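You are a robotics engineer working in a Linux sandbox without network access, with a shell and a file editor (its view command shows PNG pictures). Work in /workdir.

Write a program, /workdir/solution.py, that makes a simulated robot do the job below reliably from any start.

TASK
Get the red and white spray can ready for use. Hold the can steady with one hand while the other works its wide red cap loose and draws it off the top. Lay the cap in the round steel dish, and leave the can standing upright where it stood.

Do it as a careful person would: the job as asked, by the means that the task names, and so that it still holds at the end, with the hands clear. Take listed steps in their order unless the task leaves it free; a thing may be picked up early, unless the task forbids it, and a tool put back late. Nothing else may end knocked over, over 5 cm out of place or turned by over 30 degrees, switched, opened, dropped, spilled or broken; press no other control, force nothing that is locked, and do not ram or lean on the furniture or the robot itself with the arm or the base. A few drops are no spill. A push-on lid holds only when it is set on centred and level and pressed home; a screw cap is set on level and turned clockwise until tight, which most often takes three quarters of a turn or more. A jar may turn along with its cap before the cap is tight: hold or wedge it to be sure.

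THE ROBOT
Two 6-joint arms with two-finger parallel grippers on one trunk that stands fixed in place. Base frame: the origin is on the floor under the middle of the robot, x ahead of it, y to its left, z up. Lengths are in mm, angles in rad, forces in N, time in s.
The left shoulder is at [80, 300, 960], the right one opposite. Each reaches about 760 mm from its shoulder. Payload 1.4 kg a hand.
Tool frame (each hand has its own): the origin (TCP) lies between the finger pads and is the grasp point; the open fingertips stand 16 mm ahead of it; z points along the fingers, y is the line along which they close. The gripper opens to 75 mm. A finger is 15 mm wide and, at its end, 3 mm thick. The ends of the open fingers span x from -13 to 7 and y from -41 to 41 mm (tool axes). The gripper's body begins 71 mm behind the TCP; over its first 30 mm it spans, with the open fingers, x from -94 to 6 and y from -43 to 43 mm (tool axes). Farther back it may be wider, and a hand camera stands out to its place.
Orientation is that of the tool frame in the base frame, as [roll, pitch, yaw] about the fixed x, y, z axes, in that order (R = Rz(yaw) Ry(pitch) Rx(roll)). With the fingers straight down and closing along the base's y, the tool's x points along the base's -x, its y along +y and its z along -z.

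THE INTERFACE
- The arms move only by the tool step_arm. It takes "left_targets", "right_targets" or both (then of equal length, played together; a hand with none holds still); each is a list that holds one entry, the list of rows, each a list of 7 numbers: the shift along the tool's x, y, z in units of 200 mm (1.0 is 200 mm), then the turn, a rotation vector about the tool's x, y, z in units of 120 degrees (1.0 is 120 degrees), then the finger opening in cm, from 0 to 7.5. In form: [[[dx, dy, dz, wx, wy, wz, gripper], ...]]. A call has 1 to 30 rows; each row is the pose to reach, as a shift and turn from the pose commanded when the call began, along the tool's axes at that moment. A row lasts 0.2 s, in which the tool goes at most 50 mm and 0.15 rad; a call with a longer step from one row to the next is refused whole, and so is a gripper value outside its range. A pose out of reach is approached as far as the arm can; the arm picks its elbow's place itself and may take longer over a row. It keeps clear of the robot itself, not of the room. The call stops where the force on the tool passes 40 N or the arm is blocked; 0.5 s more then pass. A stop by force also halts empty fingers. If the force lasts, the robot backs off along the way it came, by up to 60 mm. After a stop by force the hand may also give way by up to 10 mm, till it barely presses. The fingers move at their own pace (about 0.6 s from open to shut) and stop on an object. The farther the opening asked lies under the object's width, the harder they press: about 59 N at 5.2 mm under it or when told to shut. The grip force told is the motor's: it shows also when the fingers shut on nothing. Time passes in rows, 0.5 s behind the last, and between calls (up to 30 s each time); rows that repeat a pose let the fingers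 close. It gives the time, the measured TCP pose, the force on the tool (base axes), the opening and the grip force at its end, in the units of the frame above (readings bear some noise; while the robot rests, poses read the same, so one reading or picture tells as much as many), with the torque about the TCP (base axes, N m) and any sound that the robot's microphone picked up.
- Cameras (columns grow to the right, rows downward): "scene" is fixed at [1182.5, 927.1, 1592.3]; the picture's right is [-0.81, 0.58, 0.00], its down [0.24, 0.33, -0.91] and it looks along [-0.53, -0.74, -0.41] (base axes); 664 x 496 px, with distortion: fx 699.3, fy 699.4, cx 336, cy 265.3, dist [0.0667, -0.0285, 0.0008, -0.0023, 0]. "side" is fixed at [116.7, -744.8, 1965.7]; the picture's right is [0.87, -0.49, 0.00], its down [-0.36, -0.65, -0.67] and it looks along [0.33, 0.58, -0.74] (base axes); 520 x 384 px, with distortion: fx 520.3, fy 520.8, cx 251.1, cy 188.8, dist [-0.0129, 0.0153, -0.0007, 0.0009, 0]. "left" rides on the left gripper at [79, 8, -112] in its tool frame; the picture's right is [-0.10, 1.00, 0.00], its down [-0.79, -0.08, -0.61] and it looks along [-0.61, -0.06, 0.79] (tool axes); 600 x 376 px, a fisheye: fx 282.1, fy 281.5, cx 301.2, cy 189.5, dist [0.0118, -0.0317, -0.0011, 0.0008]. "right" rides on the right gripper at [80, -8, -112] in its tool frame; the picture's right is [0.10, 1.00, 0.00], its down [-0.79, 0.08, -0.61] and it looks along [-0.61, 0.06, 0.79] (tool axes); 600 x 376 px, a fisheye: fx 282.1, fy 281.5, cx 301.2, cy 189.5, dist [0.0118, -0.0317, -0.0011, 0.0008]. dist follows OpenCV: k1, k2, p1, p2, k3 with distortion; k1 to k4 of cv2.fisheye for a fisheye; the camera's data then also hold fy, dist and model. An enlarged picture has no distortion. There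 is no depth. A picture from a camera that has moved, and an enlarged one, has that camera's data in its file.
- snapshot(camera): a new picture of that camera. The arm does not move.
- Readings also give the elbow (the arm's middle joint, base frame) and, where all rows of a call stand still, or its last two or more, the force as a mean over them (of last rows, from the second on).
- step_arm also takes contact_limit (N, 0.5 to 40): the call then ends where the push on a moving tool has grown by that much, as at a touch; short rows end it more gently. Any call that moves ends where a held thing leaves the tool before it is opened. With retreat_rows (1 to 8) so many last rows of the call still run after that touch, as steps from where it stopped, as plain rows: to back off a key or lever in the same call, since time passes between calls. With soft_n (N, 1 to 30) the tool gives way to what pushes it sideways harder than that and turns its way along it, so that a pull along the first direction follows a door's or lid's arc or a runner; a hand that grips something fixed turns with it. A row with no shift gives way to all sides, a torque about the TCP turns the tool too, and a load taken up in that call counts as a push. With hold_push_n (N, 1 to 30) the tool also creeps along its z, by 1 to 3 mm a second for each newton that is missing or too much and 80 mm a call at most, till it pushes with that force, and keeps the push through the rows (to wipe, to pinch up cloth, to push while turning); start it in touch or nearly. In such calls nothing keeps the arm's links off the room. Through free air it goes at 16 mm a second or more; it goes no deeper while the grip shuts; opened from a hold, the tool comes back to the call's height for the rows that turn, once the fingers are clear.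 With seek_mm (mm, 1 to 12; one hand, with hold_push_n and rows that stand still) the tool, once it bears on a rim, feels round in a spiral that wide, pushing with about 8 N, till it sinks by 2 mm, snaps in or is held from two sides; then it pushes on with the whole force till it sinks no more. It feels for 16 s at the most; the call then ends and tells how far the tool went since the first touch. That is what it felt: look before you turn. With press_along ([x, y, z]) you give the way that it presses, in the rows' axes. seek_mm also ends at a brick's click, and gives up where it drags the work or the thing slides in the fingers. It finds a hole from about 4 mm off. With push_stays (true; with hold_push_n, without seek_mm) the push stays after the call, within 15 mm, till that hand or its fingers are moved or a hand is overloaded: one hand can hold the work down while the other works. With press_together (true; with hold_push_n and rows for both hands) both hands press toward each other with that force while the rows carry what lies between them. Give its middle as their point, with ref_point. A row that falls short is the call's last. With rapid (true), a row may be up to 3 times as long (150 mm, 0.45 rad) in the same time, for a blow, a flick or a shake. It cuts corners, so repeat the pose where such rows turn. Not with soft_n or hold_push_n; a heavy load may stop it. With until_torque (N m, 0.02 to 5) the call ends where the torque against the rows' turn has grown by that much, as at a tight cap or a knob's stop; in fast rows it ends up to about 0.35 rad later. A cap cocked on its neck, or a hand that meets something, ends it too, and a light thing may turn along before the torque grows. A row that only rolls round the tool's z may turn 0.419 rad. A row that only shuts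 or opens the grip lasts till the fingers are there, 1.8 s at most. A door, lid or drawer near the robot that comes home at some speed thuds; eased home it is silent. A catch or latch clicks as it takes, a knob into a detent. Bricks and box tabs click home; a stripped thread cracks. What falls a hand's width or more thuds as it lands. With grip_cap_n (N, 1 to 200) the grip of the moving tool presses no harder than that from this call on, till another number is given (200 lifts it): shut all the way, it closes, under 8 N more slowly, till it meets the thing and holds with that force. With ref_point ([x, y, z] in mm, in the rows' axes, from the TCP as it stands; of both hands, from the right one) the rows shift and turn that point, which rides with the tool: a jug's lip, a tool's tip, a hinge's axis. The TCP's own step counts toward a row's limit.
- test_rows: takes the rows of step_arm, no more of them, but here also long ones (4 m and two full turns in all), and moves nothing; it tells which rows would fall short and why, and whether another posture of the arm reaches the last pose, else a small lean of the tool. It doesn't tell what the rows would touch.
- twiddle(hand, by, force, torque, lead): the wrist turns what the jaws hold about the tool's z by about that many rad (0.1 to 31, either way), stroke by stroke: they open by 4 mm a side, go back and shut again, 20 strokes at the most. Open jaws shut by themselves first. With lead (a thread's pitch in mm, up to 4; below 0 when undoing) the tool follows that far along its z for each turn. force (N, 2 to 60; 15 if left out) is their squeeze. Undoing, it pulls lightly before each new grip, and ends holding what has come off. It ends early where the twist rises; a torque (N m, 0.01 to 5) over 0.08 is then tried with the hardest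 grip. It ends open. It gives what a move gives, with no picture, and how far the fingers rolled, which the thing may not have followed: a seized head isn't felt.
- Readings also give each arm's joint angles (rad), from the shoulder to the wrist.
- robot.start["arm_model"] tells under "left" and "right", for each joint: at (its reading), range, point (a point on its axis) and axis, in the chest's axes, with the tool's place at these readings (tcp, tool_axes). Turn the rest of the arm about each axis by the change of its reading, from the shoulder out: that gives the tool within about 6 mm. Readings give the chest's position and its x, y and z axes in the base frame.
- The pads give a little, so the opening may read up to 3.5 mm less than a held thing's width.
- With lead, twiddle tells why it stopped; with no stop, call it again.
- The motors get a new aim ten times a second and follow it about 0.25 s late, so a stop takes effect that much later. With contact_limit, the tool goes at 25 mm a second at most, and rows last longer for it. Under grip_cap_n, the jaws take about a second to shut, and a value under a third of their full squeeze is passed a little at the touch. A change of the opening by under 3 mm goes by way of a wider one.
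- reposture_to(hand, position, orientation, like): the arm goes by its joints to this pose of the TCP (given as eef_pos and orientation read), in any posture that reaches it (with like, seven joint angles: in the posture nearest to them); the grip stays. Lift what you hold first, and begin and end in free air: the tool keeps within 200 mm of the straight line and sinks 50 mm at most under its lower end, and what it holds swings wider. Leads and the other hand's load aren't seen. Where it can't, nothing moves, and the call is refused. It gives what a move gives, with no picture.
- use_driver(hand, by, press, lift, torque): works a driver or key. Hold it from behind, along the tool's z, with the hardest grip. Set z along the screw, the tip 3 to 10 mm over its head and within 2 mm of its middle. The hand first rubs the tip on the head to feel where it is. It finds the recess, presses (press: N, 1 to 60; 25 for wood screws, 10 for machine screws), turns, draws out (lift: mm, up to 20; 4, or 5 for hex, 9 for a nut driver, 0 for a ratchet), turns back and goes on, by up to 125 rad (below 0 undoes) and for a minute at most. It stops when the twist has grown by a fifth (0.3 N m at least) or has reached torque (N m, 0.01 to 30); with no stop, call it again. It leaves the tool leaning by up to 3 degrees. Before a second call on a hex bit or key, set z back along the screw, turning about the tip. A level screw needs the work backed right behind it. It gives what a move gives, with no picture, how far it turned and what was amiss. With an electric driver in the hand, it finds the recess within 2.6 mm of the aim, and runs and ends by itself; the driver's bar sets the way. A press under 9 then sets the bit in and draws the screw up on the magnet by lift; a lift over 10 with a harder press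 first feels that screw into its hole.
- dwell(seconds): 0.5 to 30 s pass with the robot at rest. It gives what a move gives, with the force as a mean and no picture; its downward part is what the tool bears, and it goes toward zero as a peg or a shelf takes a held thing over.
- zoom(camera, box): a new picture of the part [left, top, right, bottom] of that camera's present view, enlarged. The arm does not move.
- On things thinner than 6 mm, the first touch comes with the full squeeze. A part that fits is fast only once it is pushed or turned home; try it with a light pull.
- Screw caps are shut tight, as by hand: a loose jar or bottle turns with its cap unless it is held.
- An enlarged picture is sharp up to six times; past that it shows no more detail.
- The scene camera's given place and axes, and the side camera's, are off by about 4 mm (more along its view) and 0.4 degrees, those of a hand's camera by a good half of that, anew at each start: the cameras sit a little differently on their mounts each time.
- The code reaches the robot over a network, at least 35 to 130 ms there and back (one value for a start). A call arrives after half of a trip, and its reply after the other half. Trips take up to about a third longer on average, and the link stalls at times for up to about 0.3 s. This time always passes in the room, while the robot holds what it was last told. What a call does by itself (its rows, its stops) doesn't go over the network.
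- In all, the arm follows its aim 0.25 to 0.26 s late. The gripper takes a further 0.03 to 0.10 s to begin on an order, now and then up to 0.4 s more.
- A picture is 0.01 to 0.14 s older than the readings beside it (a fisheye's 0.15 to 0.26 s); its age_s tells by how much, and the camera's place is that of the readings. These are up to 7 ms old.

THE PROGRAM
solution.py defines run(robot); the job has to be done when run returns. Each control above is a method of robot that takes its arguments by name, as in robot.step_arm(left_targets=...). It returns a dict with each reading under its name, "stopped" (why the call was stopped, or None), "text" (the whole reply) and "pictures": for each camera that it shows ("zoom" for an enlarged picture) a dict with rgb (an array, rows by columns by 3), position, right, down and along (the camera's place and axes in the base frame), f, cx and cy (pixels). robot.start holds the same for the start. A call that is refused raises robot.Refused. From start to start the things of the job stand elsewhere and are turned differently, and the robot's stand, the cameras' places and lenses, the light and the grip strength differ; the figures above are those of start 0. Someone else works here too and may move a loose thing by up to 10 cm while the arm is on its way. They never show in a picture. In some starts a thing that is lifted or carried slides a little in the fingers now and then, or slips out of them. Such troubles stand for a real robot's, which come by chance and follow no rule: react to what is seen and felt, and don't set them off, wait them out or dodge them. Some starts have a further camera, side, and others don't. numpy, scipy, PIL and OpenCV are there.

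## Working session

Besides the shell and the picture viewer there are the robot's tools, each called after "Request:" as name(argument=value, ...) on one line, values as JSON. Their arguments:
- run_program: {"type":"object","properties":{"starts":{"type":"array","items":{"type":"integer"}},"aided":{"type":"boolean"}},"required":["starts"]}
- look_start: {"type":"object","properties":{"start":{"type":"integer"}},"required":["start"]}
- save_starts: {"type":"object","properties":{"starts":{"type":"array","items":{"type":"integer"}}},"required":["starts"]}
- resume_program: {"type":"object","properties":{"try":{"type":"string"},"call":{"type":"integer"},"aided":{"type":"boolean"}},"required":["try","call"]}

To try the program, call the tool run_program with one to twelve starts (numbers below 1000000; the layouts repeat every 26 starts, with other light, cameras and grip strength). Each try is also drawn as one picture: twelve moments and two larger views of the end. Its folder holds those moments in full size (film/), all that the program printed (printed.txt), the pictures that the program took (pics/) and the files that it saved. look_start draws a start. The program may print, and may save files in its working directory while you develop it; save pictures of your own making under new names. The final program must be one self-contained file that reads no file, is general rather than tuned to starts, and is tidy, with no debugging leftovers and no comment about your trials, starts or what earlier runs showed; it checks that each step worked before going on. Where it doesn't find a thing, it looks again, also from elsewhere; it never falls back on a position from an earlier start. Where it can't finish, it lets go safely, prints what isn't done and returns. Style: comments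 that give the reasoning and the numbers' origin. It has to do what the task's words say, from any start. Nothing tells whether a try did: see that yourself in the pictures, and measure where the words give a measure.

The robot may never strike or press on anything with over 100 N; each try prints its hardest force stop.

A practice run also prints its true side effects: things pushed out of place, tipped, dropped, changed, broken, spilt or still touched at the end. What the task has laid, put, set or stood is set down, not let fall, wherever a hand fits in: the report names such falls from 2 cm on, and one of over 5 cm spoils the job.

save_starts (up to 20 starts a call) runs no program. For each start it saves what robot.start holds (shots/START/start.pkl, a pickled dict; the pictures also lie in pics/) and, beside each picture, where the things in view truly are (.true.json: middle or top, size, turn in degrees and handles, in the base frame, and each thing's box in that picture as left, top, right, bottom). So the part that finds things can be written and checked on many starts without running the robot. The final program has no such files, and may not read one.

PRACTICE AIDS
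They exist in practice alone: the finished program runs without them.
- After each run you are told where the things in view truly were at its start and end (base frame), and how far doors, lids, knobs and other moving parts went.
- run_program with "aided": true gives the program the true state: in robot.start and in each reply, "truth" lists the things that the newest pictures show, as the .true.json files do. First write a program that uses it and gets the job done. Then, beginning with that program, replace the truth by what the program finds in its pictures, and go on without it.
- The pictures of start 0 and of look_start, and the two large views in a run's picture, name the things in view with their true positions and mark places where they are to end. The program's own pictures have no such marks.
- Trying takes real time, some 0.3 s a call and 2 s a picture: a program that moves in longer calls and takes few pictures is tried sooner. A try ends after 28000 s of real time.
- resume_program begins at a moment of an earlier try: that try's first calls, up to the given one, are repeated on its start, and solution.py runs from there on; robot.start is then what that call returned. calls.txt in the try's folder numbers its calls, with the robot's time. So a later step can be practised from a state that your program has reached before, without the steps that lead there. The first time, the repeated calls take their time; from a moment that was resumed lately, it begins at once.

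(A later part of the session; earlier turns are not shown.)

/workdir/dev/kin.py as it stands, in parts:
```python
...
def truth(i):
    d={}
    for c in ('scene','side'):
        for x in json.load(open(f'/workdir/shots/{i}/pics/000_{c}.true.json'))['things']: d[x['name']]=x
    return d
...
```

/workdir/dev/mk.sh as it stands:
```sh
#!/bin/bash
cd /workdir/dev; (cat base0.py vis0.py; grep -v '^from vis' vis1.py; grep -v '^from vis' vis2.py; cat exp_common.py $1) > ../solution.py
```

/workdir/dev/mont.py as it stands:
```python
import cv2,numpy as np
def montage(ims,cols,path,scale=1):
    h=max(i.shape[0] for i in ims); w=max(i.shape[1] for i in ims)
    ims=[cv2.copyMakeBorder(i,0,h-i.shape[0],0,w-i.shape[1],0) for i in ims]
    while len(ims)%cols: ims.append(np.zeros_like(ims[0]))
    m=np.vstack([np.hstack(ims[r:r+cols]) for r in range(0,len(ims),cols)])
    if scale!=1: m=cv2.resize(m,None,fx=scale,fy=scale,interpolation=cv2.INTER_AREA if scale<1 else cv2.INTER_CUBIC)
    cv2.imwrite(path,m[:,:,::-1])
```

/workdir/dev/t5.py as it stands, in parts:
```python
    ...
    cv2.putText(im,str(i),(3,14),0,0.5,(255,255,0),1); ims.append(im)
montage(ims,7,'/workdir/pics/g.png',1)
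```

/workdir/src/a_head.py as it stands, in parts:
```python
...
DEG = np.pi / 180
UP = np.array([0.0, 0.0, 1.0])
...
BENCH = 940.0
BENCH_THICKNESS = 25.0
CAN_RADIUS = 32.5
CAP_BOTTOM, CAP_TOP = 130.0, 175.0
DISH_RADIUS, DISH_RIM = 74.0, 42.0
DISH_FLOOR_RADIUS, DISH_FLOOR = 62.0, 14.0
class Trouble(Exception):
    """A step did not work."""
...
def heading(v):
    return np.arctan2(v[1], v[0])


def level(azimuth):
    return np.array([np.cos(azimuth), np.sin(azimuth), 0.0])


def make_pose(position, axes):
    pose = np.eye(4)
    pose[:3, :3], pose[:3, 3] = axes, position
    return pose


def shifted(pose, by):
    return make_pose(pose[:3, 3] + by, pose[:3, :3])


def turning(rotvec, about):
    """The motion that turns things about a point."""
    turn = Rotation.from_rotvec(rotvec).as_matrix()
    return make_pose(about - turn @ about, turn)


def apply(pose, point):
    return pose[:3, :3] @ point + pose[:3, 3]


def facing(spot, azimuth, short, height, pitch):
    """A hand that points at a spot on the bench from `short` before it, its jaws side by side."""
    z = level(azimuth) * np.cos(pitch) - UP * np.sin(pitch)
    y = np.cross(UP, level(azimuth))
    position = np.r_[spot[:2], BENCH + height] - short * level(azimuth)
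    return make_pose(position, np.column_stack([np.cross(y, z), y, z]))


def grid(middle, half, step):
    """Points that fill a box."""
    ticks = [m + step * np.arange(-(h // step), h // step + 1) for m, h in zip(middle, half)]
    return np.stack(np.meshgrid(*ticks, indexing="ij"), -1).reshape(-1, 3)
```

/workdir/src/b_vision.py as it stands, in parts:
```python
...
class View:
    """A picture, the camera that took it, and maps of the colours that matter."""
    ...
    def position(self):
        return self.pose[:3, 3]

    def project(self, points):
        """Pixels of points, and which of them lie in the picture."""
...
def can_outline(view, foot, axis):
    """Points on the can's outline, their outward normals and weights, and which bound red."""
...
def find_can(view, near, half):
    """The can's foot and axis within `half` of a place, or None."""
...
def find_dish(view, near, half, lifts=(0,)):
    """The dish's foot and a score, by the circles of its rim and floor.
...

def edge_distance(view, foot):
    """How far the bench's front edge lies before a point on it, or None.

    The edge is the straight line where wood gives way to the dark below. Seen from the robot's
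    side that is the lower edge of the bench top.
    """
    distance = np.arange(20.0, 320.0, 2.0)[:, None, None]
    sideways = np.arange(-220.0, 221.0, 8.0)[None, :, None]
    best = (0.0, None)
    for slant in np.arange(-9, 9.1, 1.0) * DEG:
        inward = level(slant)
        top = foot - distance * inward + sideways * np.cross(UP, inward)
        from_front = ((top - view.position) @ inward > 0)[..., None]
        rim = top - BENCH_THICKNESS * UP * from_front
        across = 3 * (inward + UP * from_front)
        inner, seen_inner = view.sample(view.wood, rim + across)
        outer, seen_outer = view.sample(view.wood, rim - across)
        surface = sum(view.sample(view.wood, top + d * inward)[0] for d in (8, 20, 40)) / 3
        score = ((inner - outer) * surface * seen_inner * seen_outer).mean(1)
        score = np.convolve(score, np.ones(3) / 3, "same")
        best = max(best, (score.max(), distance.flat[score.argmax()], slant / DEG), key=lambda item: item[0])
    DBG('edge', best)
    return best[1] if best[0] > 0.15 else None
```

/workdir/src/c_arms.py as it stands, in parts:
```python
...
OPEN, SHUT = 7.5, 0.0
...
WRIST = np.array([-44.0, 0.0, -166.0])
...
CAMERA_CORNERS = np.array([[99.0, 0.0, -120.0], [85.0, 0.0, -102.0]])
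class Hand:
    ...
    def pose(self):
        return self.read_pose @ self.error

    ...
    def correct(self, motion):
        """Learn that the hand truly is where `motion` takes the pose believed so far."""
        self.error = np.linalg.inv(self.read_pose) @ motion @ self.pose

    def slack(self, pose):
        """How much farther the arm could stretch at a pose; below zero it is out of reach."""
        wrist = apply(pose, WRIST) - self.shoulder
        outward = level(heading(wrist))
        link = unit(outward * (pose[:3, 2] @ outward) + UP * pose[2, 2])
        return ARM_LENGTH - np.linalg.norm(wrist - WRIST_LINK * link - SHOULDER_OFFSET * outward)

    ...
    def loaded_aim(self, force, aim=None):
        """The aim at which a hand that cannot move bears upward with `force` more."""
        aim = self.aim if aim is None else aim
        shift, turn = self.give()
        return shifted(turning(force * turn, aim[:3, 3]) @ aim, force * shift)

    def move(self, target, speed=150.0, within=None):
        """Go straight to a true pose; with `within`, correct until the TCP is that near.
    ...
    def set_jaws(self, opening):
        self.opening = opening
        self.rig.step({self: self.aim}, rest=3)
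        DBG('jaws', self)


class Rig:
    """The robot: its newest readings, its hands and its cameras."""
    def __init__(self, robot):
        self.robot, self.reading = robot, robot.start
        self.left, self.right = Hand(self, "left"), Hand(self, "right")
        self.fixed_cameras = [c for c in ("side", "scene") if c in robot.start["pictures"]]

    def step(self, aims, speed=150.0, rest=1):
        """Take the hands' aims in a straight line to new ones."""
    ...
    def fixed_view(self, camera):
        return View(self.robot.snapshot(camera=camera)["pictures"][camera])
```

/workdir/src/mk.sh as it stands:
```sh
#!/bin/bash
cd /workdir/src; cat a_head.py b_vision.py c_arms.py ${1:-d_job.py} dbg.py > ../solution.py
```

Request:
run_program(starts=[1,3,4,6,8,10,20,23], aided=true)

```text
start 1: the program ran to its end; ended at 7 s after 5 calls; force stops 0; side effects: none; picture: runs/012_start1/film.png
truly, at the start (base frame, mm): penetrating oil can middle [684.0, -67.0, 1021.0], turned 47.0 degrees; parts dish top [645.0, 185.0, 954.0], turned -130.0 degrees; steel parts dish middle [645.0, 185.0, 961.0], turned -130.0 degrees; lid middle [684.0, -67.0, 1093.0], turned 47.0 degrees; orange flat screwdriver middle [830.0, -252.0, 953.0], turned -86.0 degrees
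truly, at the end (base frame, mm): penetrating oil can middle [684.0, -67.0, 1021.0], turned 47.0 degrees; parts dish top [645.0, 185.0, 954.0], turned -130.0 degrees; lid middle [684.0, -67.0, 1093.0], turned 47.0 degrees; broad plastic scraper middle [826.0, -52.0, 942.0], turned -87.0 degrees; orange flat screwdriver middle [830.0, -252.0, 953.0], turned -86.0 degrees; steel parts dish middle [645.0, 185.0, 961.0], turned -130.0 degrees; shaft handwheel middle [950.0, -203.0, 1019.0], turned to -0.0 degrees (shut 0.0, open 360.0)
truly, parts that move: shaft handwheel turns from 0 (shut) to 360 (open) degrees: -0 at the start, -0 to -0 on the way, -0 at the end

start 3: the program ran to its end; ended at 7 s after 5 calls; force stops 0; side effects: none; picture: runs/012_start3/film.png
truly, at the start (base frame, mm): penetrating oil can middle [676.0, -162.0, 1021.0], turned -124.0 degrees; parts dish top [613.0, 65.0, 954.0], turned -24.0 degrees; steel parts dish middle [613.0, 65.0, 961.0], turned -24.0 degrees; lid middle [676.0, -162.0, 1093.0], turned -124.0 degrees
truly, at the end (base frame, mm): penetrating oil can middle [676.0, -162.0, 1021.0], turned -124.0 degrees; parts dish top [613.0, 65.0, 954.0], turned -24.0 degrees; lid middle [676.0, -162.0, 1093.0], turned -124.0 degrees; steel parts dish middle [613.0, 65.0, 961.0], turned -24.0 degrees; orange flat screwdriver middle [830.0, -202.0, 953.0], turned -86.0 degrees; broad plastic scraper middle [826.0, -2.0, 942.0], turned -87.0 degrees; black combination spanner middle [826.0, -434.0, 942.0], turned -84.0 degrees; hex cover bolt middle [896.0, -382.0, 1037.0], turned to 0.0 degrees (shut 0.0, open 180.0); shaft handwheel middle [950.0, -153.0, 1019.0], turned to -0.0 degrees (shut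 0.0, open 360.0)
truly, parts that move: hex cover bolt turns from 0 (shut) to 180 (open) degrees: 0 at the start, 0 to 0 on the way, 0 at the end; shaft handwheel turns from 0 (shut) to 360 (open) degrees: -0 at the start, -0 to -0 on the way, -0 at the end

start 4: the program ran to its end; ended at 6 s after 5 calls; force stops 0; side effects: none; picture: runs/012_start4/film.png
truly, at the start (base frame, mm): penetrating oil can middle [591.0, -250.0, 1021.0], turned 90.0 degrees; parts dish top [625.0, 156.0, 954.0], turned 180.0 degrees; steel parts dish middle [625.0, 156.0, 961.0], turned 180.0 degrees; lid middle [591.0, -250.0, 1093.0], turned 90.0 degrees
truly, at the end (base frame, mm): penetrating oil can middle [591.0, -250.0, 1021.0], turned 90.0 degrees; parts dish top [625.0, 156.0, 954.0], turned 180.0 degrees; lid middle [591.0, -250.0, 1093.0], turned 90.0 degrees; steel parts dish middle [625.0, 156.0, 961.0], turned 180.0 degrees; orange flat screwdriver middle [830.0, -202.0, 953.0], turned -86.0 degrees; black combination spanner middle [826.0, -434.0, 942.0], turned -84.0 degrees

start 6: the program ran to its end; ended at 6 s after 5 calls; force stops 0; side effects: none; picture: runs/012_start6/film.png
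truly, at the start (base frame, mm): penetrating oil can middle [524.0, -246.0, 1021.0], turned -56.0 degrees; parts dish top [570.0, 34.0, 954.0], turned -138.0 degrees; lid middle [524.0, -246.0, 1093.0], turned -56.0 degrees; steel parts dish middle [570.0, 34.0, 961.0], turned -138.0 degrees
truly, at the end (base frame, mm): penetrating oil can middle [524.0, -246.0, 1021.0], turned -56.0 degrees; parts dish top [570.0, 34.0, 954.0], turned -138.0 degrees; lid middle [524.0, -246.0, 1093.0], turned -56.0 degrees; steel parts dish middle [570.0, 34.0, 961.0], turned -138.0 degrees; orange flat screwdriver middle [780.0, -202.0, 953.0], turned -86.0 degrees; black combination spanner middle [776.0, -434.0, 942.0], turned -84.0 degrees

start 8: the program ran to its end; ended at 6 s after 5 calls; force stops 0; side effects: none; picture: runs/012_start8/film.png
truly, at the start (base frame, mm): penetrating oil can middle [607.0, -279.0, 1021.0], turned -166.0 degrees; parts dish top [662.0, 73.0, 954.0], turned -81.0 degrees; lid middle [607.0, -279.0, 1093.0], turned -166.0 degrees; steel parts dish middle [662.0, 73.0, 961.0], turned -81.0 degrees; orange flat screwdriver middle [830.0, -252.0, 953.0], turned -86.0 degrees
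truly, at the end (base frame, mm): penetrating oil can middle [607.0, -279.0, 1021.0], turned -166.0 degrees; parts dish top [662.0, 73.0, 954.0], turned -81.0 degrees; lid middle [607.0, -279.0, 1093.0], turned -166.0 degrees; steel parts dish middle [662.0, 73.0, 961.0], turned -81.0 degrees; orange flat screwdriver middle [830.0, -252.0, 953.0], turned -86.0 degrees; black combination spanner middle [826.0, -484.0, 942.0], turned -84.0 degrees; broad plastic scraper middle [826.0, -52.0, 942.0], turned -87.0 degrees

start 10: the program ran to its end; ended at 7 s after 5 calls; force stops 0; side effects: none; picture: runs/012_start10/film.png
truly, at the start (base frame, mm): penetrating oil can middle [663.0, -79.0, 1021.0], turned -169.0 degrees; parts dish top [635.0, 119.0, 954.0], turned 169.0 degrees; steel parts dish middle [635.0, 119.0, 961.0], turned 169.0 degrees; lid middle [663.0, -79.0, 1093.0], turned -169.0 degrees; black combination spanner middle [826.0, -334.0, 942.0], turned -84.0 degrees
truly, at the end (base frame, mm): penetrating oil can middle [663.0, -79.0, 1021.0], turned -169.0 degrees; parts dish top [635.0, 119.0, 954.0], turned 169.0 degrees; lid middle [663.0, -79.0, 1093.0], turned -169.0 degrees; steel parts dish middle [635.0, 119.0, 961.0], turned 169.0 degrees; orange flat screwdriver middle [830.0, -102.0, 953.0], turned -86.0 degrees; black combination spanner middle [826.0, -334.0, 942.0], turned -84.0 degrees; broad plastic scraper middle [826.0, 98.0, 942.0], turned -87.0 degrees; hex cover bolt middle [896.0, -282.0, 1037.0], turned to 0.0 degrees (shut 0.0, open 180.0); shaft handwheel middle [950.0, -53.0, 1019.0], turned to -0.0 degrees (shut 0.0, open 360.0); socket cap screw middle [898.0, -396.0, 1037.0],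 turned to 0.0 degrees (shut 0.0, open 360.0)
truly, parts that move: hex cover bolt turns from 0 (shut) to 180 (open) degrees: 0 at the start, 0 to 0 on the way, 0 at the end; shaft handwheel turns from 0 (shut) to 360 (open) degrees: -0 at the start, -0 to -0 on the way, -0 at the end; socket cap screw turns from 0 (shut) to 360 (open) degrees: 0 at the start, 0 to 0 on the way, 0 at the end

start 20: the program ran to its end; ended at 6 s after 5 calls; force stops 0; side effects: none; picture: runs/012_start20/film.png
truly, at the start (base frame, mm): penetrating oil can middle [649.0, -210.0, 1021.0], turned -148.0 degrees; parts dish top [744.0, -34.0, 954.0], turned -85.0 degrees; lid middle [649.0, -210.0, 1093.0], turned -148.0 degrees; steel parts dish middle [744.0, -34.0, 961.0], turned -85.0 degrees
truly, at the end (base frame, mm): penetrating oil can middle [649.0, -210.0, 1021.0], turned -148.0 degrees; parts dish top [744.0, -34.0, 954.0], turned -85.0 degrees; lid middle [649.0, -210.0, 1093.0], turned -148.0 degrees; steel parts dish middle [744.0, -34.0, 961.0], turned -85.0 degrees; orange flat screwdriver middle [880.0, -252.0, 953.0], turned -86.0 degrees; broad plastic scraper middle [876.0, -52.0, 942.0], turned -87.0 degrees

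start 23: the program ran to its end; ended at 7 s after 5 calls; force stops 0; side effects: none; picture: runs/012_start23/film.png
truly, at the start (base frame, mm): penetrating oil can middle [720.0, -77.0, 1021.0], turned -97.0 degrees; parts dish top [611.0, 95.0, 954.0], turned -133.0 degrees; steel parts dish middle [611.0, 95.0, 961.0], turned -133.0 degrees; lid middle [720.0, -77.0, 1093.0], turned -97.0 degrees
truly, at the end (base frame, mm): penetrating oil can middle [720.0, -77.0, 1021.0], turned -97.0 degrees; parts dish top [611.0, 95.0, 954.0], turned -133.0 degrees; lid middle [720.0, -77.0, 1093.0], turned -97.0 degrees; steel parts dish middle [611.0, 95.0, 961.0], turned -133.0 degrees; orange flat screwdriver middle [830.0, -202.0, 953.0], turned -86.0 degrees; broad plastic scraper middle [826.0, -2.0, 942.0], turned -87.0 degrees; shaft handwheel middle [950.0, -153.0, 1019.0], turned to -0.0 degrees (shut 0.0, open 360.0); hex cover bolt middle [896.0, -382.0, 1037.0], turned to 0.0 degrees (shut 0.0, open 180.0); black combination spanner middle [826.0, -434.0, 942.0], turned -84.0 degrees
truly, parts that move: shaft handwheel turns from 0 (shut) to 360 (open) degrees: -0 at the start, -0 to -0 on the way, -0 at the end; hex cover bolt turns from 0 (shut) to 180 (open) degrees: 0 at the start, 0 to 0 on the way, 0 at the end
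```

```bash
cd /workdir/src; cat > lib.py <<'EOF'
import sys,glob,pickle; sys.path.insert(0,'/workdir/dev')
from mont import montage
QUIET=[False]
def DBG(*a):
    if not QUIET[0]: print('   ',*[np.round(x,2) if isinstance(x,(float,np.ndarray,np.floating)) else x for x in a])
for _f in ('a_head','b_vision','c_arms'): exec(open('/workdir/src/%s.py'%_f).read())
np.set_printoptions(precision=2,suppress=True,linewidth=200)
EDGE=dict(zip(range(26),[580,530,480,530,530,480,480,480,530,580,530,530,480,530,480,480,530,480,530,580,580,530,530,530,530,580]))
def tru(rep,name):
    for x in rep.get('truth',[]):
        if x['name']==name: return np.array(x['centre'],float)
EOF
cat > t_over.py <<'EOF'
exec(open('lib.py').read()); import time
ims=[]
for d in sorted(glob.glob('/workdir/runs/012_*')):
    s=int(d.split('start')[1]); r=pickle.load(open(d+'/s01_right.pkl','rb')); v=View(r['pictures']['right']); c=tru(r,'lid')-[0,0,153]
    t0=time.time(); print(s,'true dist',c[0]-EDGE[s%26])
    foot,axis=find_can(v,c,(130,130,54)); t1=time.time()
    M=turning(np.cross(axis,UP),foot); v.pose=M@v.pose; v.pose[2,3]+=BENCH-foot[2]; foot[2]=BENCH
    e=edge_distance(v,foot); print('    err',e-(c[0]-EDGE[s%26]),'t %.1f %.1f'%(t1-t0,time.time()-t1))
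    im=r['pictures']['right']['rgb'].copy(); P=can_outline(v,foot,UP)[0]
    for u in v.project(P)[0]: cv2.circle(im,tuple(int(round(x)) for x in u),1,(0,255,0),-1)
    for z,col in ((0,(255,255,0)),(-25,(0,255,255))):
        P=foot+np.array([[-(c[0]-EDGE[s%26]),y,z] for y in range(-220,221,20)])
        for u,ok in zip(*v.project(P)):
            if ok: cv2.circle(im,tuple(int(round(x)) for x in u),1,col,-1)
    ims.append(im[::-1,::-1].copy())
montage(ims,3,'/workdir/pics/g.png',1)
EOF
python3 t_over.py
```

```text
1 true dist 154.0
    can 0.97 0.89 [691.57 -70.14 955.22] [-0.03 -0.    1.  ] [690. -67. 958.]
    edge (np.float64(0.6034032503763834), np.float64(154.0), np.float64(-1.0))
    err 0.0 t 0.3 0.1
10 true dist 133.0
    can 0.94 0.81 [676.96 -63.28 970.76] [-0.03 -0.1   0.99] [675. -73. 970.]
    edge (np.float64(0.8229244550069172), np.float64(132.0), np.float64(-2.0))
    err -1.0 t 0.2 0.1
20 true dist 69.0
    can 1.0 0.88 [ 656.91 -209.33  935.39] [0.01 0.   1.  ] [ 667. -204.  934.]
    edge (np.float64(0.9780844648679097), np.float64(64.0), np.float64(1.0))
    err -5.0 t 0.2 0.1
23 true dist 190.0
    can 0.99 0.85 [725.25 -63.58 952.44] [-0.02 -0.02  1.  ] [708. -71. 958.]
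    edge (np.float64(0.46698040763537085), np.float64(188.0), np.float64(2.0))
    err -2.0 t 0.3 0.1
3 true dist 146.0
    can 0.9 0.87 [ 681.57 -164.55  930.57] [ 0.04 -0.    1.  ] [ 664. -168.  940.]
    edge (np.float64(0.695967972278595), np.float64(144.0), np.float64(-1.0))
    err -2.0 t 0.3 0.1
4 true dist 61.0
    can 0.94 0.88 [ 590.44 -248.48  942.87] [-0.03 -0.04  1.  ] [ 585. -256.  940.]
    edge (np.float64(0.9627579847971597), np.float64(56.0), np.float64(-1.0))
    err -5.0 t 0.2 0.1
6 true dist 44.0
    can 0.94 0.96 [ 540.88 -241.64  966.27] [-0.06 -0.02  1.  ] [ 548. -240.  964.]
    edge (np.float64(0.5696639617284138), np.float64(44.0), np.float64(-1.0))
    err 0.0 t 0.3 0.1
8 true dist 77.0
    can 0.88 0.9 [ 603.54 -288.77  935.85] [-0.02  0.02  1.  ] [ 607. -285.  934.]
    edge (np.float64(0.9984174569447835), np.float64(72.0), np.float64(-2.0))
    err -5.0 t 0.3 0.1
```

View /workdir/pics/g.png

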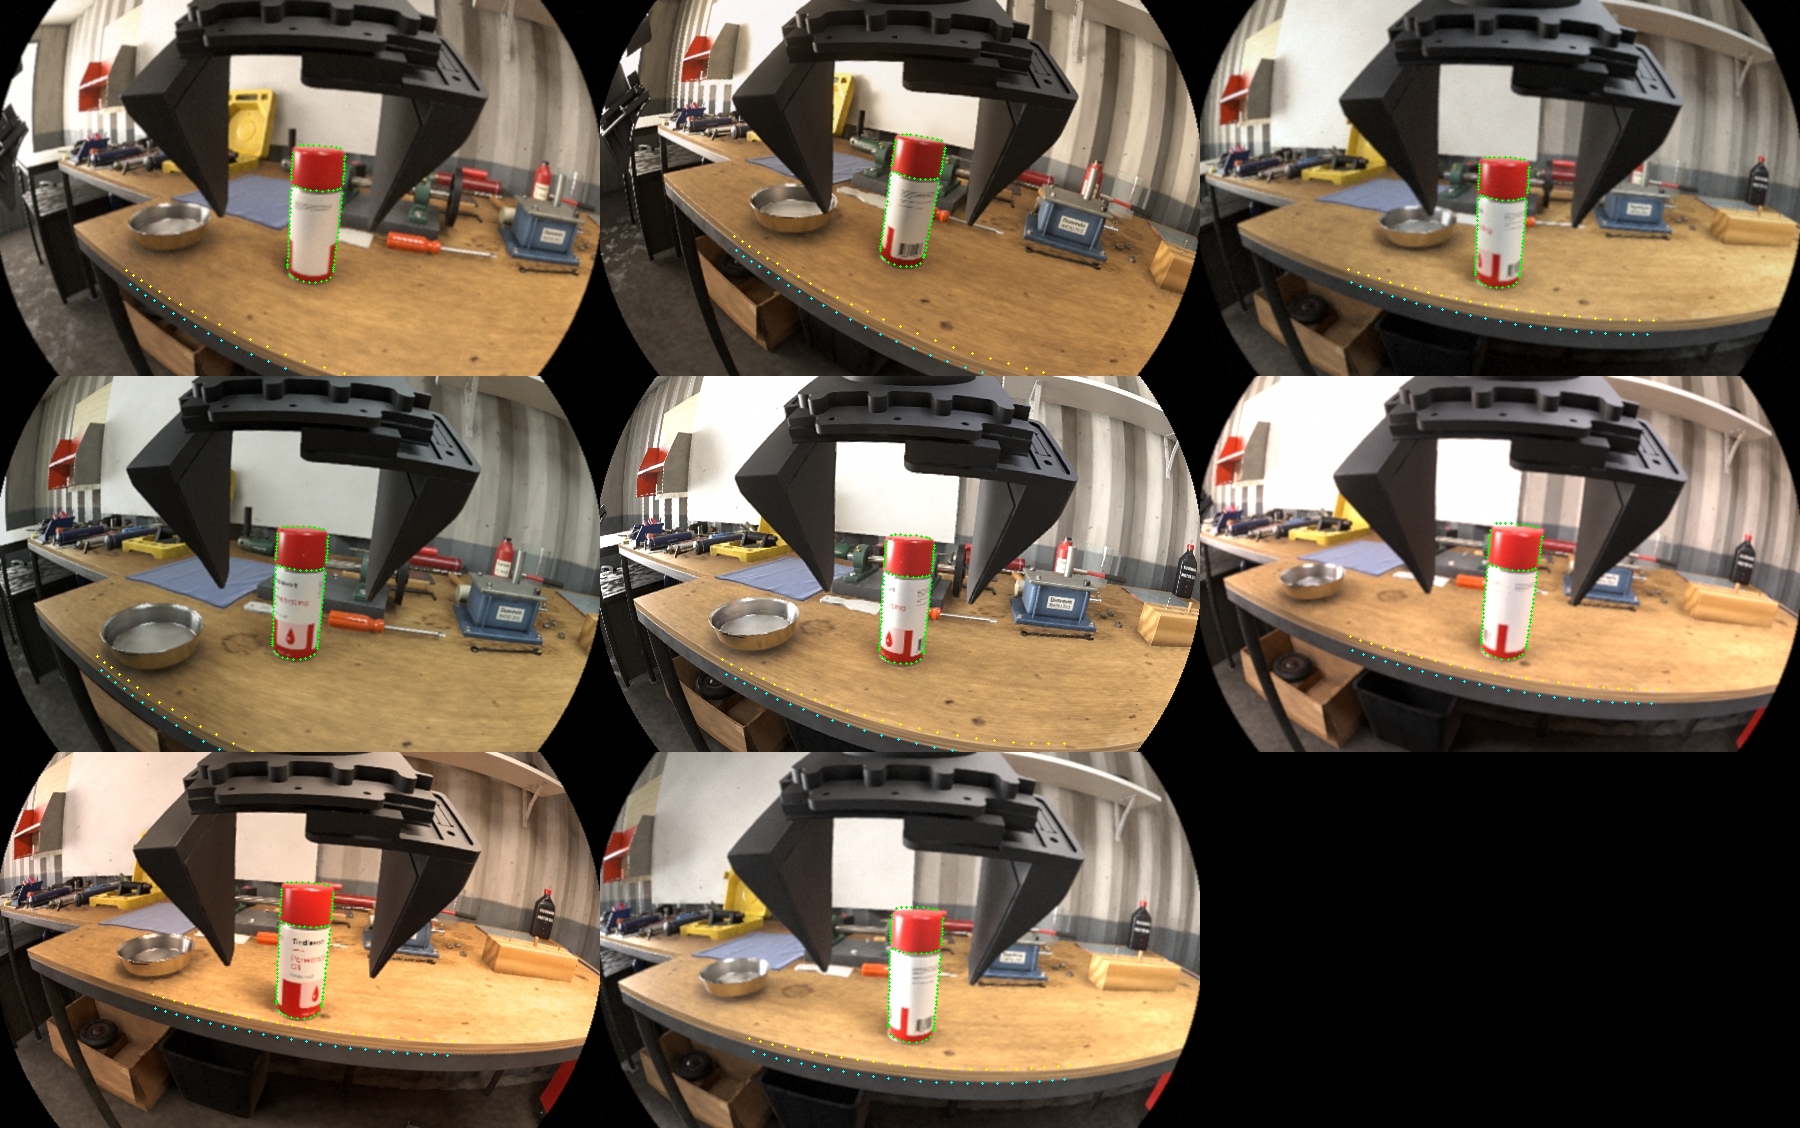

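```bash
cd /workdir/src; sed -i 's/^BENCH_THICKNESS = 25.0/BENCH_THICKNESS = 20.0/' a_head.py
python3 - <<'EOF'
import re
s=open('b_vision.py').read()
s=s.replace('''def edge_distance(view, foot):
    """How far the bench's front edge lies before a point on it, or None.
''','''def find_edge(view, foot):
    """How far the bench's front edge lies before a point on it, and its slant; or None.
''').replace('''        best = max(best, (score.max(), distance.flat[score.argmax()], slant / DEG), key=lambda item: item[0])
    DBG('edge', best)
    return best[1] if best[0] > 0.15 else None''','''        if score.max() > best:
            best, edge = score.max(), (distance.flat[score.argmax()], slant)
    DBG('edge', best, edge)
    return edge''').replace("    best = (0.0, None)\n","    best, edge = 0.15, None\n")
open('b_vision.py','w').write(s)
EOF
cat > d_job.py <<'EOF'

# ---------------------------------------------------------------------------------------------
# The job
# ---------------------------------------------------------------------------------------------

# The right hand. Steeper than 18 degrees its body would meet the cap. At 10 degrees its camera
# hangs 77 under the TCP and its fingers stand 97 over it.
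HOLD_PITCH = 10 * DEG
CARRY_HEIGHT = 100.0    # on the label, with the camera 23 clear of the bench
HOLD_HEIGHT = 42.0      # the fingers then end some 20 under those of the left hand
HOLD_DEPTH = 3.0        # the TCP goes this far past the can's axis, where the pads are wider
CARRY_LIFT = 12.0       # from so low a can that slips stays standing
# The left hand.
CAP_GRIP = 160.0        # just over the cap's middle
CAP_DRAW = 50.0         # the nozzle stands 31 up into the cap
HANDS_APART = 80 * DEG  # seen from above; the two grippers then clear each other
LAST_LOOK = 30.0        # from here the fingertips are still 7 clear of the can
DISH_SCORE = 0.47       # the dish scores 0.5 to 0.85, the best of the clutter up to 0.45


def dish_clearance(spot, azimuth, dish):
    """Gap between the dish and the can with the right hand's fingers and camera."""
    ahead, aside = level(azimuth), np.cross(UP, level(azimuth))
    parts = [(0, 0, CAN_RADIUS), (-5, 38, 10), (-5, -38, 10), (-45, 48, 13), (-45, -48, 13),
             (-125, 0, 20)]
    return min(np.linalg.norm((spot + a * ahead + b * aside - dish)[:2]) - radius
               for a, b, radius in parts) - DISH_RADIUS


def camera_drop(pitch):
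    """How far a hand's camera hangs under its TCP."""
    return (CAMERA_CORNERS @ [np.cos(pitch), 0, np.sin(pitch)]).max()


class Job:
    def __init__(self, robot):
        self.rig = Rig(robot)
        self.left, self.right = self.rig.left, self.rig.right
        # Places are those that the right hand finds; the other cameras are matched to it.
        self.can = self.dish = self.edge = None
        self.home = None                # the can's own place and the hand's azimuth there
        self.camera_offsets = {}
        self.last_sight = {}
        self.rests = {}

    # ---- looking ----

    def rough_can(self):
        """The can by the fixed cameras, to within 40, anywhere in the arms' reach."""
        for camera in self.rig.fixed_cameras:
            found = find_can(self.rig.fixed_view(camera), np.array([650, 0, BENCH]), (220, 450, 0))
            if found:
                return found[0]
        return None

    def rough_dish(self, match_to_can=False):
        """Renew the dish's place by the fixed cameras, if one of them sees it."""
        for camera in self.rig.fixed_cameras:
            view = self.rig.fixed_view(camera)
            found = match_to_can and find_can(view, self.can, (54, 54, 0))
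            if found:
                self.camera_offsets[camera] = self.can - found[0]
            dish, score = find_dish(view, (self.edge + 150, 50), (130, 400))
            if score > DISH_SCORE:
                dish = dish + self.camera_offsets.get(camera, 0)
                DBG('rough dish', dish, self.dish)
                if self.dish is None or np.linalg.norm(dish - self.dish) > 30:
                    self.dish = dish
                return

    def sight_can(self, hand, window=(120, 120, 54)):
        """Look at the can and learn from it how the hand truly stands. Gives the view and foot.

        The can stands upright on the bench, which tells the hand's lean and height. It also
        stands still, so its bearing from two places tells the hand's heading. These errors arise
        mostly in the wrist, so the hand is turned about that.
        """
        view = self.rig.view(hand)
        found = find_can(view, self.can, window)
        if not found:
            return view, None
        foot, axis = found
        wrist = apply(hand.pose, WRIST)
        motion = turning(np.cross(axis, UP), wrist)
        eye, bearing = apply(motion, view.position), motion[:3, :3] @ (foot - view.position)
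        if hand in self.last_sight:
            earlier_eye, earlier_bearing = self.last_sight[hand]
            went, seemed = (eye - earlier_eye)[:2], (earlier_bearing - bearing)[:2]
            error = heading(went) - heading(seemed)
            DBG('yaw', error / DEG, went, seemed)
            if np.linalg.norm(went) > 40 and np.linalg.norm(went - seemed) < 0.15 * np.linalg.norm(went):
                motion = turning(error * UP, wrist) @ motion
        motion = shifted(motion, UP * (BENCH - apply(motion, foot)[2]))
        if hand is self.left:
            motion = shifted(motion, self.can - apply(motion, foot))
        hand.correct(motion)
        view.pose, foot = motion @ view.pose, apply(motion, foot)
        self.last_sight[hand] = (view.position.copy(), foot - view.position)
        DBG('sight', hand, foot, hand.error[:3, 3], Rotation.from_matrix(hand.error[:3, :3]).as_rotvec() / DEG)
        return view, foot

    def survey(self):
        """From above and before the can, measure it, the bench's edge and the dish."""
        right = self.right
        for turn in (0, 15 * DEG, -15 * DEG):
            azimuth = heading(self.can - right.shoulder) + turn
            right.move(facing(self.can, azimuth, 220, 180, 52 * DEG))
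            self.last_sight.clear()
            view, foot = self.sight_can(right, (150, 150, 54))
            edge = foot is not None and find_edge(view, foot)
            if edge:
                break
            rough = self.rough_can() if foot is None else foot
            self.can = self.can if rough is None else rough
        else:
            raise Trouble("the can or the bench's edge could not be found")
        # The robot stands square to the bench, so any slant of the edge is the hand's.
        motion = turning(-edge[1] * UP, apply(right.pose, WRIST))
        right.correct(motion)
        view.pose, self.can = motion @ view.pose, apply(motion, foot)
        self.last_sight[right] = (view.position.copy(), self.can - view.position)
        self.edge = self.can[0] - edge[0]
        dish, score = find_dish(view, (self.edge + 150, self.can[1] + 100), (130, 400))
        self.dish = dish if score > DISH_SCORE else None
        if self.dish is None:
            self.rough_dish(match_to_can=True)
        if self.dish is None:
            raise Trouble("the dish could not be found")
        DBG('survey', self.can, self.edge, self.dish)

    # ---- planning ----

    def cap_pitch(self, spot, azimuth):
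        """The left hand's pitch at the cap, or None. Flatter reaches farther."""
        for pitch in np.radians([15, 10, 5]):
            if self.left.slack(facing(spot, azimuth, 0, CAP_GRIP + CAP_DRAW, pitch)) > 12:
                return pitch
        return None

    def route(self, start, goal):
        """The stops (spot, azimuth) of a way round the dish, and its least gap to the dish."""
        corner = np.array([min(start[0][0], goal[0][0]), max(start, goal, key=lambda s: s[0][0])[0][1], BENCH])
        options = []
        for stops in ([goal], [(corner, (start[1] + goal[1]) / 2), goal]):
            gap = min(dish_clearance(a[0] + part * (b[0] - a[0]), a[1] + part * (b[1] - a[1]), self.dish)
                      for a, b in zip([start] + stops, stops) for part in np.linspace(0.1, 1, 10))
            options.append((stops, gap))
        return max(options, key=lambda option: min(option[1], 30))

    def choose_spot(self, start_azimuth=None):
        """The nearest spot at which both hands can work, and the right hand's azimuth there."""
        spots = [self.can] if start_azimuth is None else []
        spots += list(grid((self.edge + 62, self.can[1] + 120, BENCH), (16, 220, 0), 8))
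        options = []
        for spot in spots:
            for azimuth in np.radians([30, 20, 40, 10]):
                # The camera's front, 115 behind the TCP and 24 wide, must miss the edge by 18.
                overhang = (self.edge - spot[0] + (115 - HOLD_DEPTH) * np.cos(azimuth)
                            - 12 * np.sin(azimuth))
                pitch = self.cap_pitch(spot, azimuth - HANDS_APART)
                reach = self.right.slack(facing(spot, azimuth, 0, CARRY_HEIGHT + 30, HOLD_PITCH))
                if overhang < 18 or pitch is None or reach < 10:
                    continue
                # In mm of way: carrying at all, a flat left hand, and a can near the edge cost extra.
                cost = 6 * (15 - pitch / DEG) + abs(azimuth / DEG - 30)
                if spot is not self.can:
                    cost += 100 + np.linalg.norm(spot - self.can) + 3 * max(0, self.edge + 60 - spot[0])
                options.append((cost, spot, azimuth))
        best = (np.inf, None, None)
        if start_azimuth is None:
            start_azimuth = heading(self.can - self.right.shoulder)
        for cost, spot, azimuth in sorted(options, key=lambda option: option[0]):
            if cost > best[0]:
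                break
            start = (self.can, azimuth if spot is self.can else start_azimuth)
            gap = self.route(start, (spot, azimuth))[1]
            cost += 10 * max(0, 25 - gap)
            if gap > 8 and cost < best[0]:
                best = (cost, spot, azimuth)
        DBG('plan', best)
        if best[1] is None:
            raise Trouble("there is no free spot at which both hands reach the can")
        return best[1:]

    # ---- the can ----

    def hold_pose(self, spot, azimuth, height, short=-HOLD_DEPTH):
        return facing(spot, azimuth, short, height, HOLD_PITCH)

    def close_in(self, azimuth):
        """Bring the open right hand round the can. False if the can is not where it was."""
        for short, height, within in ((110, CARRY_HEIGHT + 20, None), (LAST_LOOK, CARRY_HEIGHT, 3)):
            self.right.move(self.hold_pose(self.can, azimuth, height, short), within=within)
            _, foot = self.sight_can(self.right)
            if foot is None or np.linalg.norm(foot - self.can) > 22:
                self.right.move(self.hold_pose(self.can, azimuth, CARRY_HEIGHT + 40, 200))
                self.can = self.can if foot is None else foot
                return False
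            self.edge += foot[0] - self.can[0]
            self.dish = self.dish + foot - self.can
            self.can = foot
        self.right.move(self.hold_pose(self.can, azimuth, CARRY_HEIGHT, LAST_LOOK - 5), within=1.5)
        self.right.move(self.hold_pose(self.can, azimuth, CARRY_HEIGHT), speed=50, within=3)
        return True

    def grip(self, hand):
        hand.set_jaws(SHUT)
        if not hand.holds:
            raise Trouble(f"the {hand.name} hand's grip missed")

    def set_down(self, hand, lowest, firm):
        """Sink until the aim has gone `firm` farther than the hand, or the TCP is at `lowest`."""
        excess = 0.0
        while excess < firm and hand.position[2] > lowest:
            before = hand.position[2]
            self.rig.step({hand: shifted(hand.aim, -8 * UP)}, speed=40)
            excess += 8 - (before - hand.position[2])
            DBG('down', hand, excess)
        return excess

    def carry_can(self, start_azimuth, spot, azimuth):
        """With the open hand round the can: lift it, stand it at a spot, and open again."""
        right = self.right
        stops, gap = self.route((self.can, start_azimuth), (spot, azimuth))
        if gap < 0:
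            raise Trouble("the dish is in the can's way")
        self.grip(right)
        self.rig.step({right: right.loaded_aim(2.5)})
        DBG('load', right)
        height = CARRY_HEIGHT + CARRY_LIFT
        right.move(self.hold_pose(self.can, start_azimuth, height), speed=60, within=3)
        for stop in stops:
            right.move(self.hold_pose(*stop, height), speed=100, within=3)
        self.set_down(right, BENCH + CARRY_HEIGHT - 15, 30)
        right.set_jaws(OPEN)
        self.can = spot

    def hold_can(self):
        """Get the right hand to hold the can low down, at a spot where the left can work."""
        for _ in range(4):
            self.survey()
            spot, azimuth = self.choose_spot()
            stays = spot is self.can
            start_azimuth = azimuth if stays else heading(self.can - self.right.shoulder)
            if self.close_in(start_azimuth):
                break
        else:
            raise Trouble("the can could not be reached")
        if not stays:
            self.home = (self.can, start_azimuth)
            self.rough_dish(match_to_can=True)
            spot, azimuth = self.choose_spot(start_azimuth)
            self.carry_can(start_azimuth, spot, azimuth)
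        self.azimuth = azimuth
        self.right.move(self.hold_pose(self.can, azimuth, HOLD_HEIGHT), speed=60, within=3)
        self.grip(self.right)

    def stand_can_back(self):
        right = self.right
        right.set_jaws(OPEN)
        azimuth = self.azimuth
        right.move(self.hold_pose(self.can, azimuth, CARRY_HEIGHT), speed=60, within=3)
        if self.home:
            self.carry_can(azimuth, *self.home)
            azimuth = self.home[1]
        right.move(self.hold_pose(self.can, azimuth, CARRY_HEIGHT + 5, 50), speed=60)
        self.rig.view(right)
        right.move(self.hold_pose(self.can, azimuth, CARRY_HEIGHT + 20, 110))
        self.rig.view(right)
        right.move(facing(self.can, azimuth, 220, 180, 52 * DEG))
        self.rig.view(right)

    # ---- the cap ----

    def take_cap(self):
        left, right = self.left, self.right
        azimuth = self.azimuth - HANDS_APART
        pitch = self.grip_pitch = self.cap_pitch(self.can, azimuth) or 5 * DEG
        self.last_sight.clear()
        for short, height, within in ((150, CAP_GRIP + 25, None), (85, CAP_GRIP, None), (LAST_LOOK, CAP_GRIP, 3)):
            left.move(facing(self.can, azimuth, short, height, pitch + (5 * DEG if short > 100 else 0)), within=within)
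            if self.sight_can(left, (54, 54, 54))[1] is None:
                raise Trouble("the left hand does not see the cap")
        left.move(facing(self.can, azimuth, LAST_LOOK - 5, CAP_GRIP, pitch), within=1.5)
        left.move(facing(self.can, azimuth, -2, CAP_GRIP, pitch), speed=50, within=3)
        self.grip(left)

        left_aim, right_aim = left.aim, right.aim
        apart = left.position[2] - right.position[2]
        for count, force in enumerate(np.arange(1.5, 25, 1.5)):
            twisted = turning((-1) ** count * 6 * DEG * UP, left_aim[:3, 3]) @ left_aim
            self.rig.step({left: left.loaded_aim(force, twisted),
                           right: right.loaded_aim(-force, right_aim)}, speed=40)
            DBG('pull', force, left, right)
            if left.position[2] - right.position[2] > apart + 12:
                break
        else:
            raise Trouble("the cap does not come loose")
        self.rig.step({right: right_aim})
        left.move(facing(self.can, azimuth, -2, CAP_GRIP + CAP_DRAW, pitch), speed=60, within=5)
        if not (left.holds and right.holds):
            raise Trouble("the cap slipped")

    def laying(self):
        """Spot, azimuth and pitch at which to lay the cap in the dish."""
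        natural = heading(self.dish - self.left.shoulder)
        options = []
        for azimuth in natural - np.radians([0, 8, 16, 24]):
            for short in (0, 8, 16):
                spot = self.dish - short * level(azimuth)
                to_can = self.can - spot
                behind = np.clip(to_can @ level(azimuth), -200, 0)
                gap = np.linalg.norm(to_can - behind * level(azimuth)) - CAN_RADIUS - 61
                for pitch in np.radians(np.arange(32, 8, -2)):
                    if self.left.slack(facing(spot, azimuth, 0, 85, pitch)) > 4:
                        cost = max(0, 30 - pitch / DEG) + short / 8 + max(0, 25 - gap) / 2
                        options.append((cost, spot, azimuth, pitch))
                        break
        if not options:
            raise Trouble("the dish is out of the left hand's reach")
        return min(options, key=lambda option: option[0])[1:]

    def lay_cap(self):
        left = self.left
        self.rough_dish()
        for _ in range(3):
            spot, azimuth, pitch = self.laying()
            DBG('laying', spot, azimuth / DEG, pitch / DEG)
            left.move(facing(self.dish, azimuth, 110, CAP_GRIP + CAP_DRAW, self.grip_pitch + 10 * DEG), speed=120)
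            left.move(facing(self.dish, azimuth, 110, 135, 35 * DEG), speed=120)
            dish, score = find_dish(self.rig.view(left), self.dish, (110, 110), np.arange(-16, 17, 4))
            if score < DISH_SCORE:
                self.rough_dish()
                continue
            left.correct(make_pose(UP * (BENCH - dish[2]), np.eye(3)))
            moved = np.linalg.norm((dish - self.dish)[:2])
            self.dish = np.r_[dish[:2], BENCH]
            if moved < 40:
                break
        else:
            raise Trouble("the dish could not be found")
        spot, azimuth, pitch = self.laying()
        left.move(facing(spot, azimuth, 0, 95, pitch), speed=100, within=4)
        flat = DISH_FLOOR + CAP_GRIP - CAP_BOTTOM
        lowest = max(flat - 6, camera_drop(pitch) + 6)
        left.move(facing(spot, azimuth, 0, max(flat + 18, lowest), pitch), speed=50)
        excess = self.set_down(left, BENCH + lowest + 4, 7)
        self.rig.step({left: shifted(left.aim, max(excess, 0) * UP)})
        self.rig.view(left)
        left.set_jaws(OPEN)
        height = left.position[2] - BENCH
        left.move(facing(spot, azimuth, 10, height + 60, pitch), speed=60)
        left.move(facing(self.dish, azimuth, 110, 135, 35 * DEG))
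        self.rig.view(left)
        left.move(self.rests[left])

    def work(self):
        self.can = self.rough_can()
        # Up from under the bench's edge, a little backward so that the fingers clear it.
        self.rests = {h: facing(np.r_[h.position[0] - 20, h.shoulder[1]], 0, 0, 150, 55 * DEG) for h in (self.left, self.right)}
        self.rig.step(self.rests)
        self.hold_can()
        self.take_cap()
        self.lay_cap()
        self.stand_can_back()
        self.rig.fixed_view('scene')


def run(robot):
    job = Job(robot)
    try:
        job.work()
    except Trouble as trouble:
        DBG('TROUBLE', trouble)
        print("Not done:", trouble)
EOF
cat > t_plan.py <<'EOF'
exec(open('lib.py').read()); exec(open('d_job.py').read()); import kin,time
QUIET[0]=True
class Rb: pass
for i in range(26):
    r=Rb(); r.start=kin.start(i); T=kin.truth(i); j=Job(r)
    d=T.get('steel parts dish') or T['parts dish']; j.dish=np.r_[np.array(d.get('centre',d.get('top')),float)[:2],BENCH]; j.can=np.r_[T['lid']['centre'][:2],BENCH]; j.edge=EDGE[i]
    t0=time.time()
    try:
        spot,az=j.choose_spot(); a0=heading(j.can-j.right.shoulder); st,gap=j.route((j.can,a0),(spot,az)); c=j.can; j.can=spot
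        sp,a,p=j.laying()
        print(i,c[:2],'->',spot[:2],'edge+%.0f az %.0f pitch %.0f stops %d gap %.0f slackR %.0f'%(spot[0]-j.edge,az/DEG,j.cap_pitch(spot,az-HANDS_APART)/DEG,len(st),gap,j.right.slack(j.hold_pose(c,a0,112))),'STAY' if spot is c else '','lay short %.0f az %.0f p %.0f'%(np.linalg.norm(sp-j.dish),a/DEG,p/DEG),'%.1fs'%(time.time()-t0))
    except Trouble as e: print(i,e)
EOF
python3 t_plan.py; ./mk.sh
```

```text
0 [ 635. -134.] -> [634. -78.] edge+54 az 40 pitch 5 stops 1 gap 183 slackR 121  lay short 0 az -8 p 32 0.5s
1 [684. -67.] -> [600. -35.] edge+70 az 30 pitch 15 stops 1 gap 117 slackR 60  lay short 0 az -11 p 32 0.4s
2 [520. -81.] -> [520. -81.] edge+40 az 30 pitch 15 stops 1 gap 106 slackR 198 STAY lay short 0 az -19 p 32 0.3s
3 [ 676. -162.] -> [592. -98.] edge+62 az 30 pitch 10 stops 1 gap 56 slackR 92  lay short 0 az -23 p 32 0.4s
4 [ 591. -250.] -> [ 592. -130.] edge+62 az 30 pitch 5 stops 1 gap 178 slackR 178  lay short 0 az -14 p 32 0.4s
5 [ 565. -143.] -> [ 542. -127.] edge+62 az 30 pitch 15 stops 1 gap 179 slackR 182  lay short 0 az -15 p 32 0.3s
6 [ 524. -246.] -> [ 542. -190.] edge+62 az 30 pitch 5 stops 1 gap 116 slackR 232  lay short 0 az -28 p 32 0.4s
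7 [522. -40.] -> [522. -40.] edge+42 az 30 pitch 15 stops 1 gap 133 slackR 181 STAY lay short 0 az -11 p 32 0.2s
8 [ 607. -279.] -> [ 592. -127.] edge+62 az 30 pitch 5 stops 1 gap 105 slackR 166  lay short 0 az -21 p 32 0.4s
9 [ 620. -186.] -> [634. -74.] edge+54 az 40 pitch 5 stops 1 gap 108 slackR 145  lay short 0 az -15 p 32 0.5s
10 [663. -79.] -> [600. -39.] edge+70 az 30 pitch 15 stops 1 gap 55 slackR 82  lay short 0 az -17 p 32 0.3s
11 [ 658. -119.] -> [592. -55.] edge+62 az 30 pitch 15 stops 1 gap 103 slackR 98  lay short 0 az -14 p 32 0.4s
12 [ 550. -197.] -> [ 542. -165.] edge+62 az 30 pitch 10 stops 1 gap 42 slackR 206  lay short 0 az -32 p 32 0.3s
13 [588. -67.] -> [588. -67.] edge+58 az 40 pitch 15 stops 1 gap 124 slackR 140 STAY lay short 0 az -13 p 32 0.3s
14 [ 597. -222.] -> [ 550. -182.] edge+70 az 30 pitch 5 stops 1 gap 27 slackR 170  lay short 0 az -34 p 32 0.4s
15 [568. -92.] -> [568. -92.] edge+88 az 10 pitch 5 stops 1 gap 174 slackR 165 STAY lay short 0 az -11 p 32 0.3s
16 [624. -28.] -> [600. -28.] edge+70 az 30 pitch 15 stops 1 gap 38 slackR 96  lay short 0 az -17 p 32 0.3s
17 [536. -84.] -> [536. -84.] edge+56 az 30 pitch 15 stops 1 gap 82 slackR 187 STAY lay short 0 az -21 p 32 0.3s
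18 [601. -96.] -> [601. -96.] edge+71 az 30 pitch 5 stops 1 gap 131 slackR 139 STAY lay short 0 az -15 p 32 0.3s
19 [621. -98.] -> [621. -98.] edge+41 az 40 pitch 5 stops 1 gap 130 slackR 123 STAY lay short 0 az -15 p 32 0.4s
20 the dish is out of the left hand's reach
21 [603. -39.] -> [603. -39.] edge+73 az 20 pitch 10 stops 1 gap 65 slackR 118 STAY lay short 0 az -17 p 30 0.3s
22 [ 613. -160.] -> [592. -96.] edge+62 az 30 pitch 10 stops 1 gap 200 slackR 146  lay short 0 az -9 p 32 0.4s
23 [720. -77.] -> [592. -53.] edge+62 az 30 pitch 15 stops 1 gap 38 slackR 31  lay short 0 az -20 p 32 0.3s
24 [ 637. -246.] -> [ 592. -126.] edge+62 az 30 pitch 5 stops 1 gap 171 slackR 138  lay short 0 az -15 p 32 0.3s
25 [627. -90.] -> [627. -90.] edge+47 az 40 pitch 5 stops 1 gap 115 slackR 116 STAY lay short 0 az -15 p 32 0.3s
```

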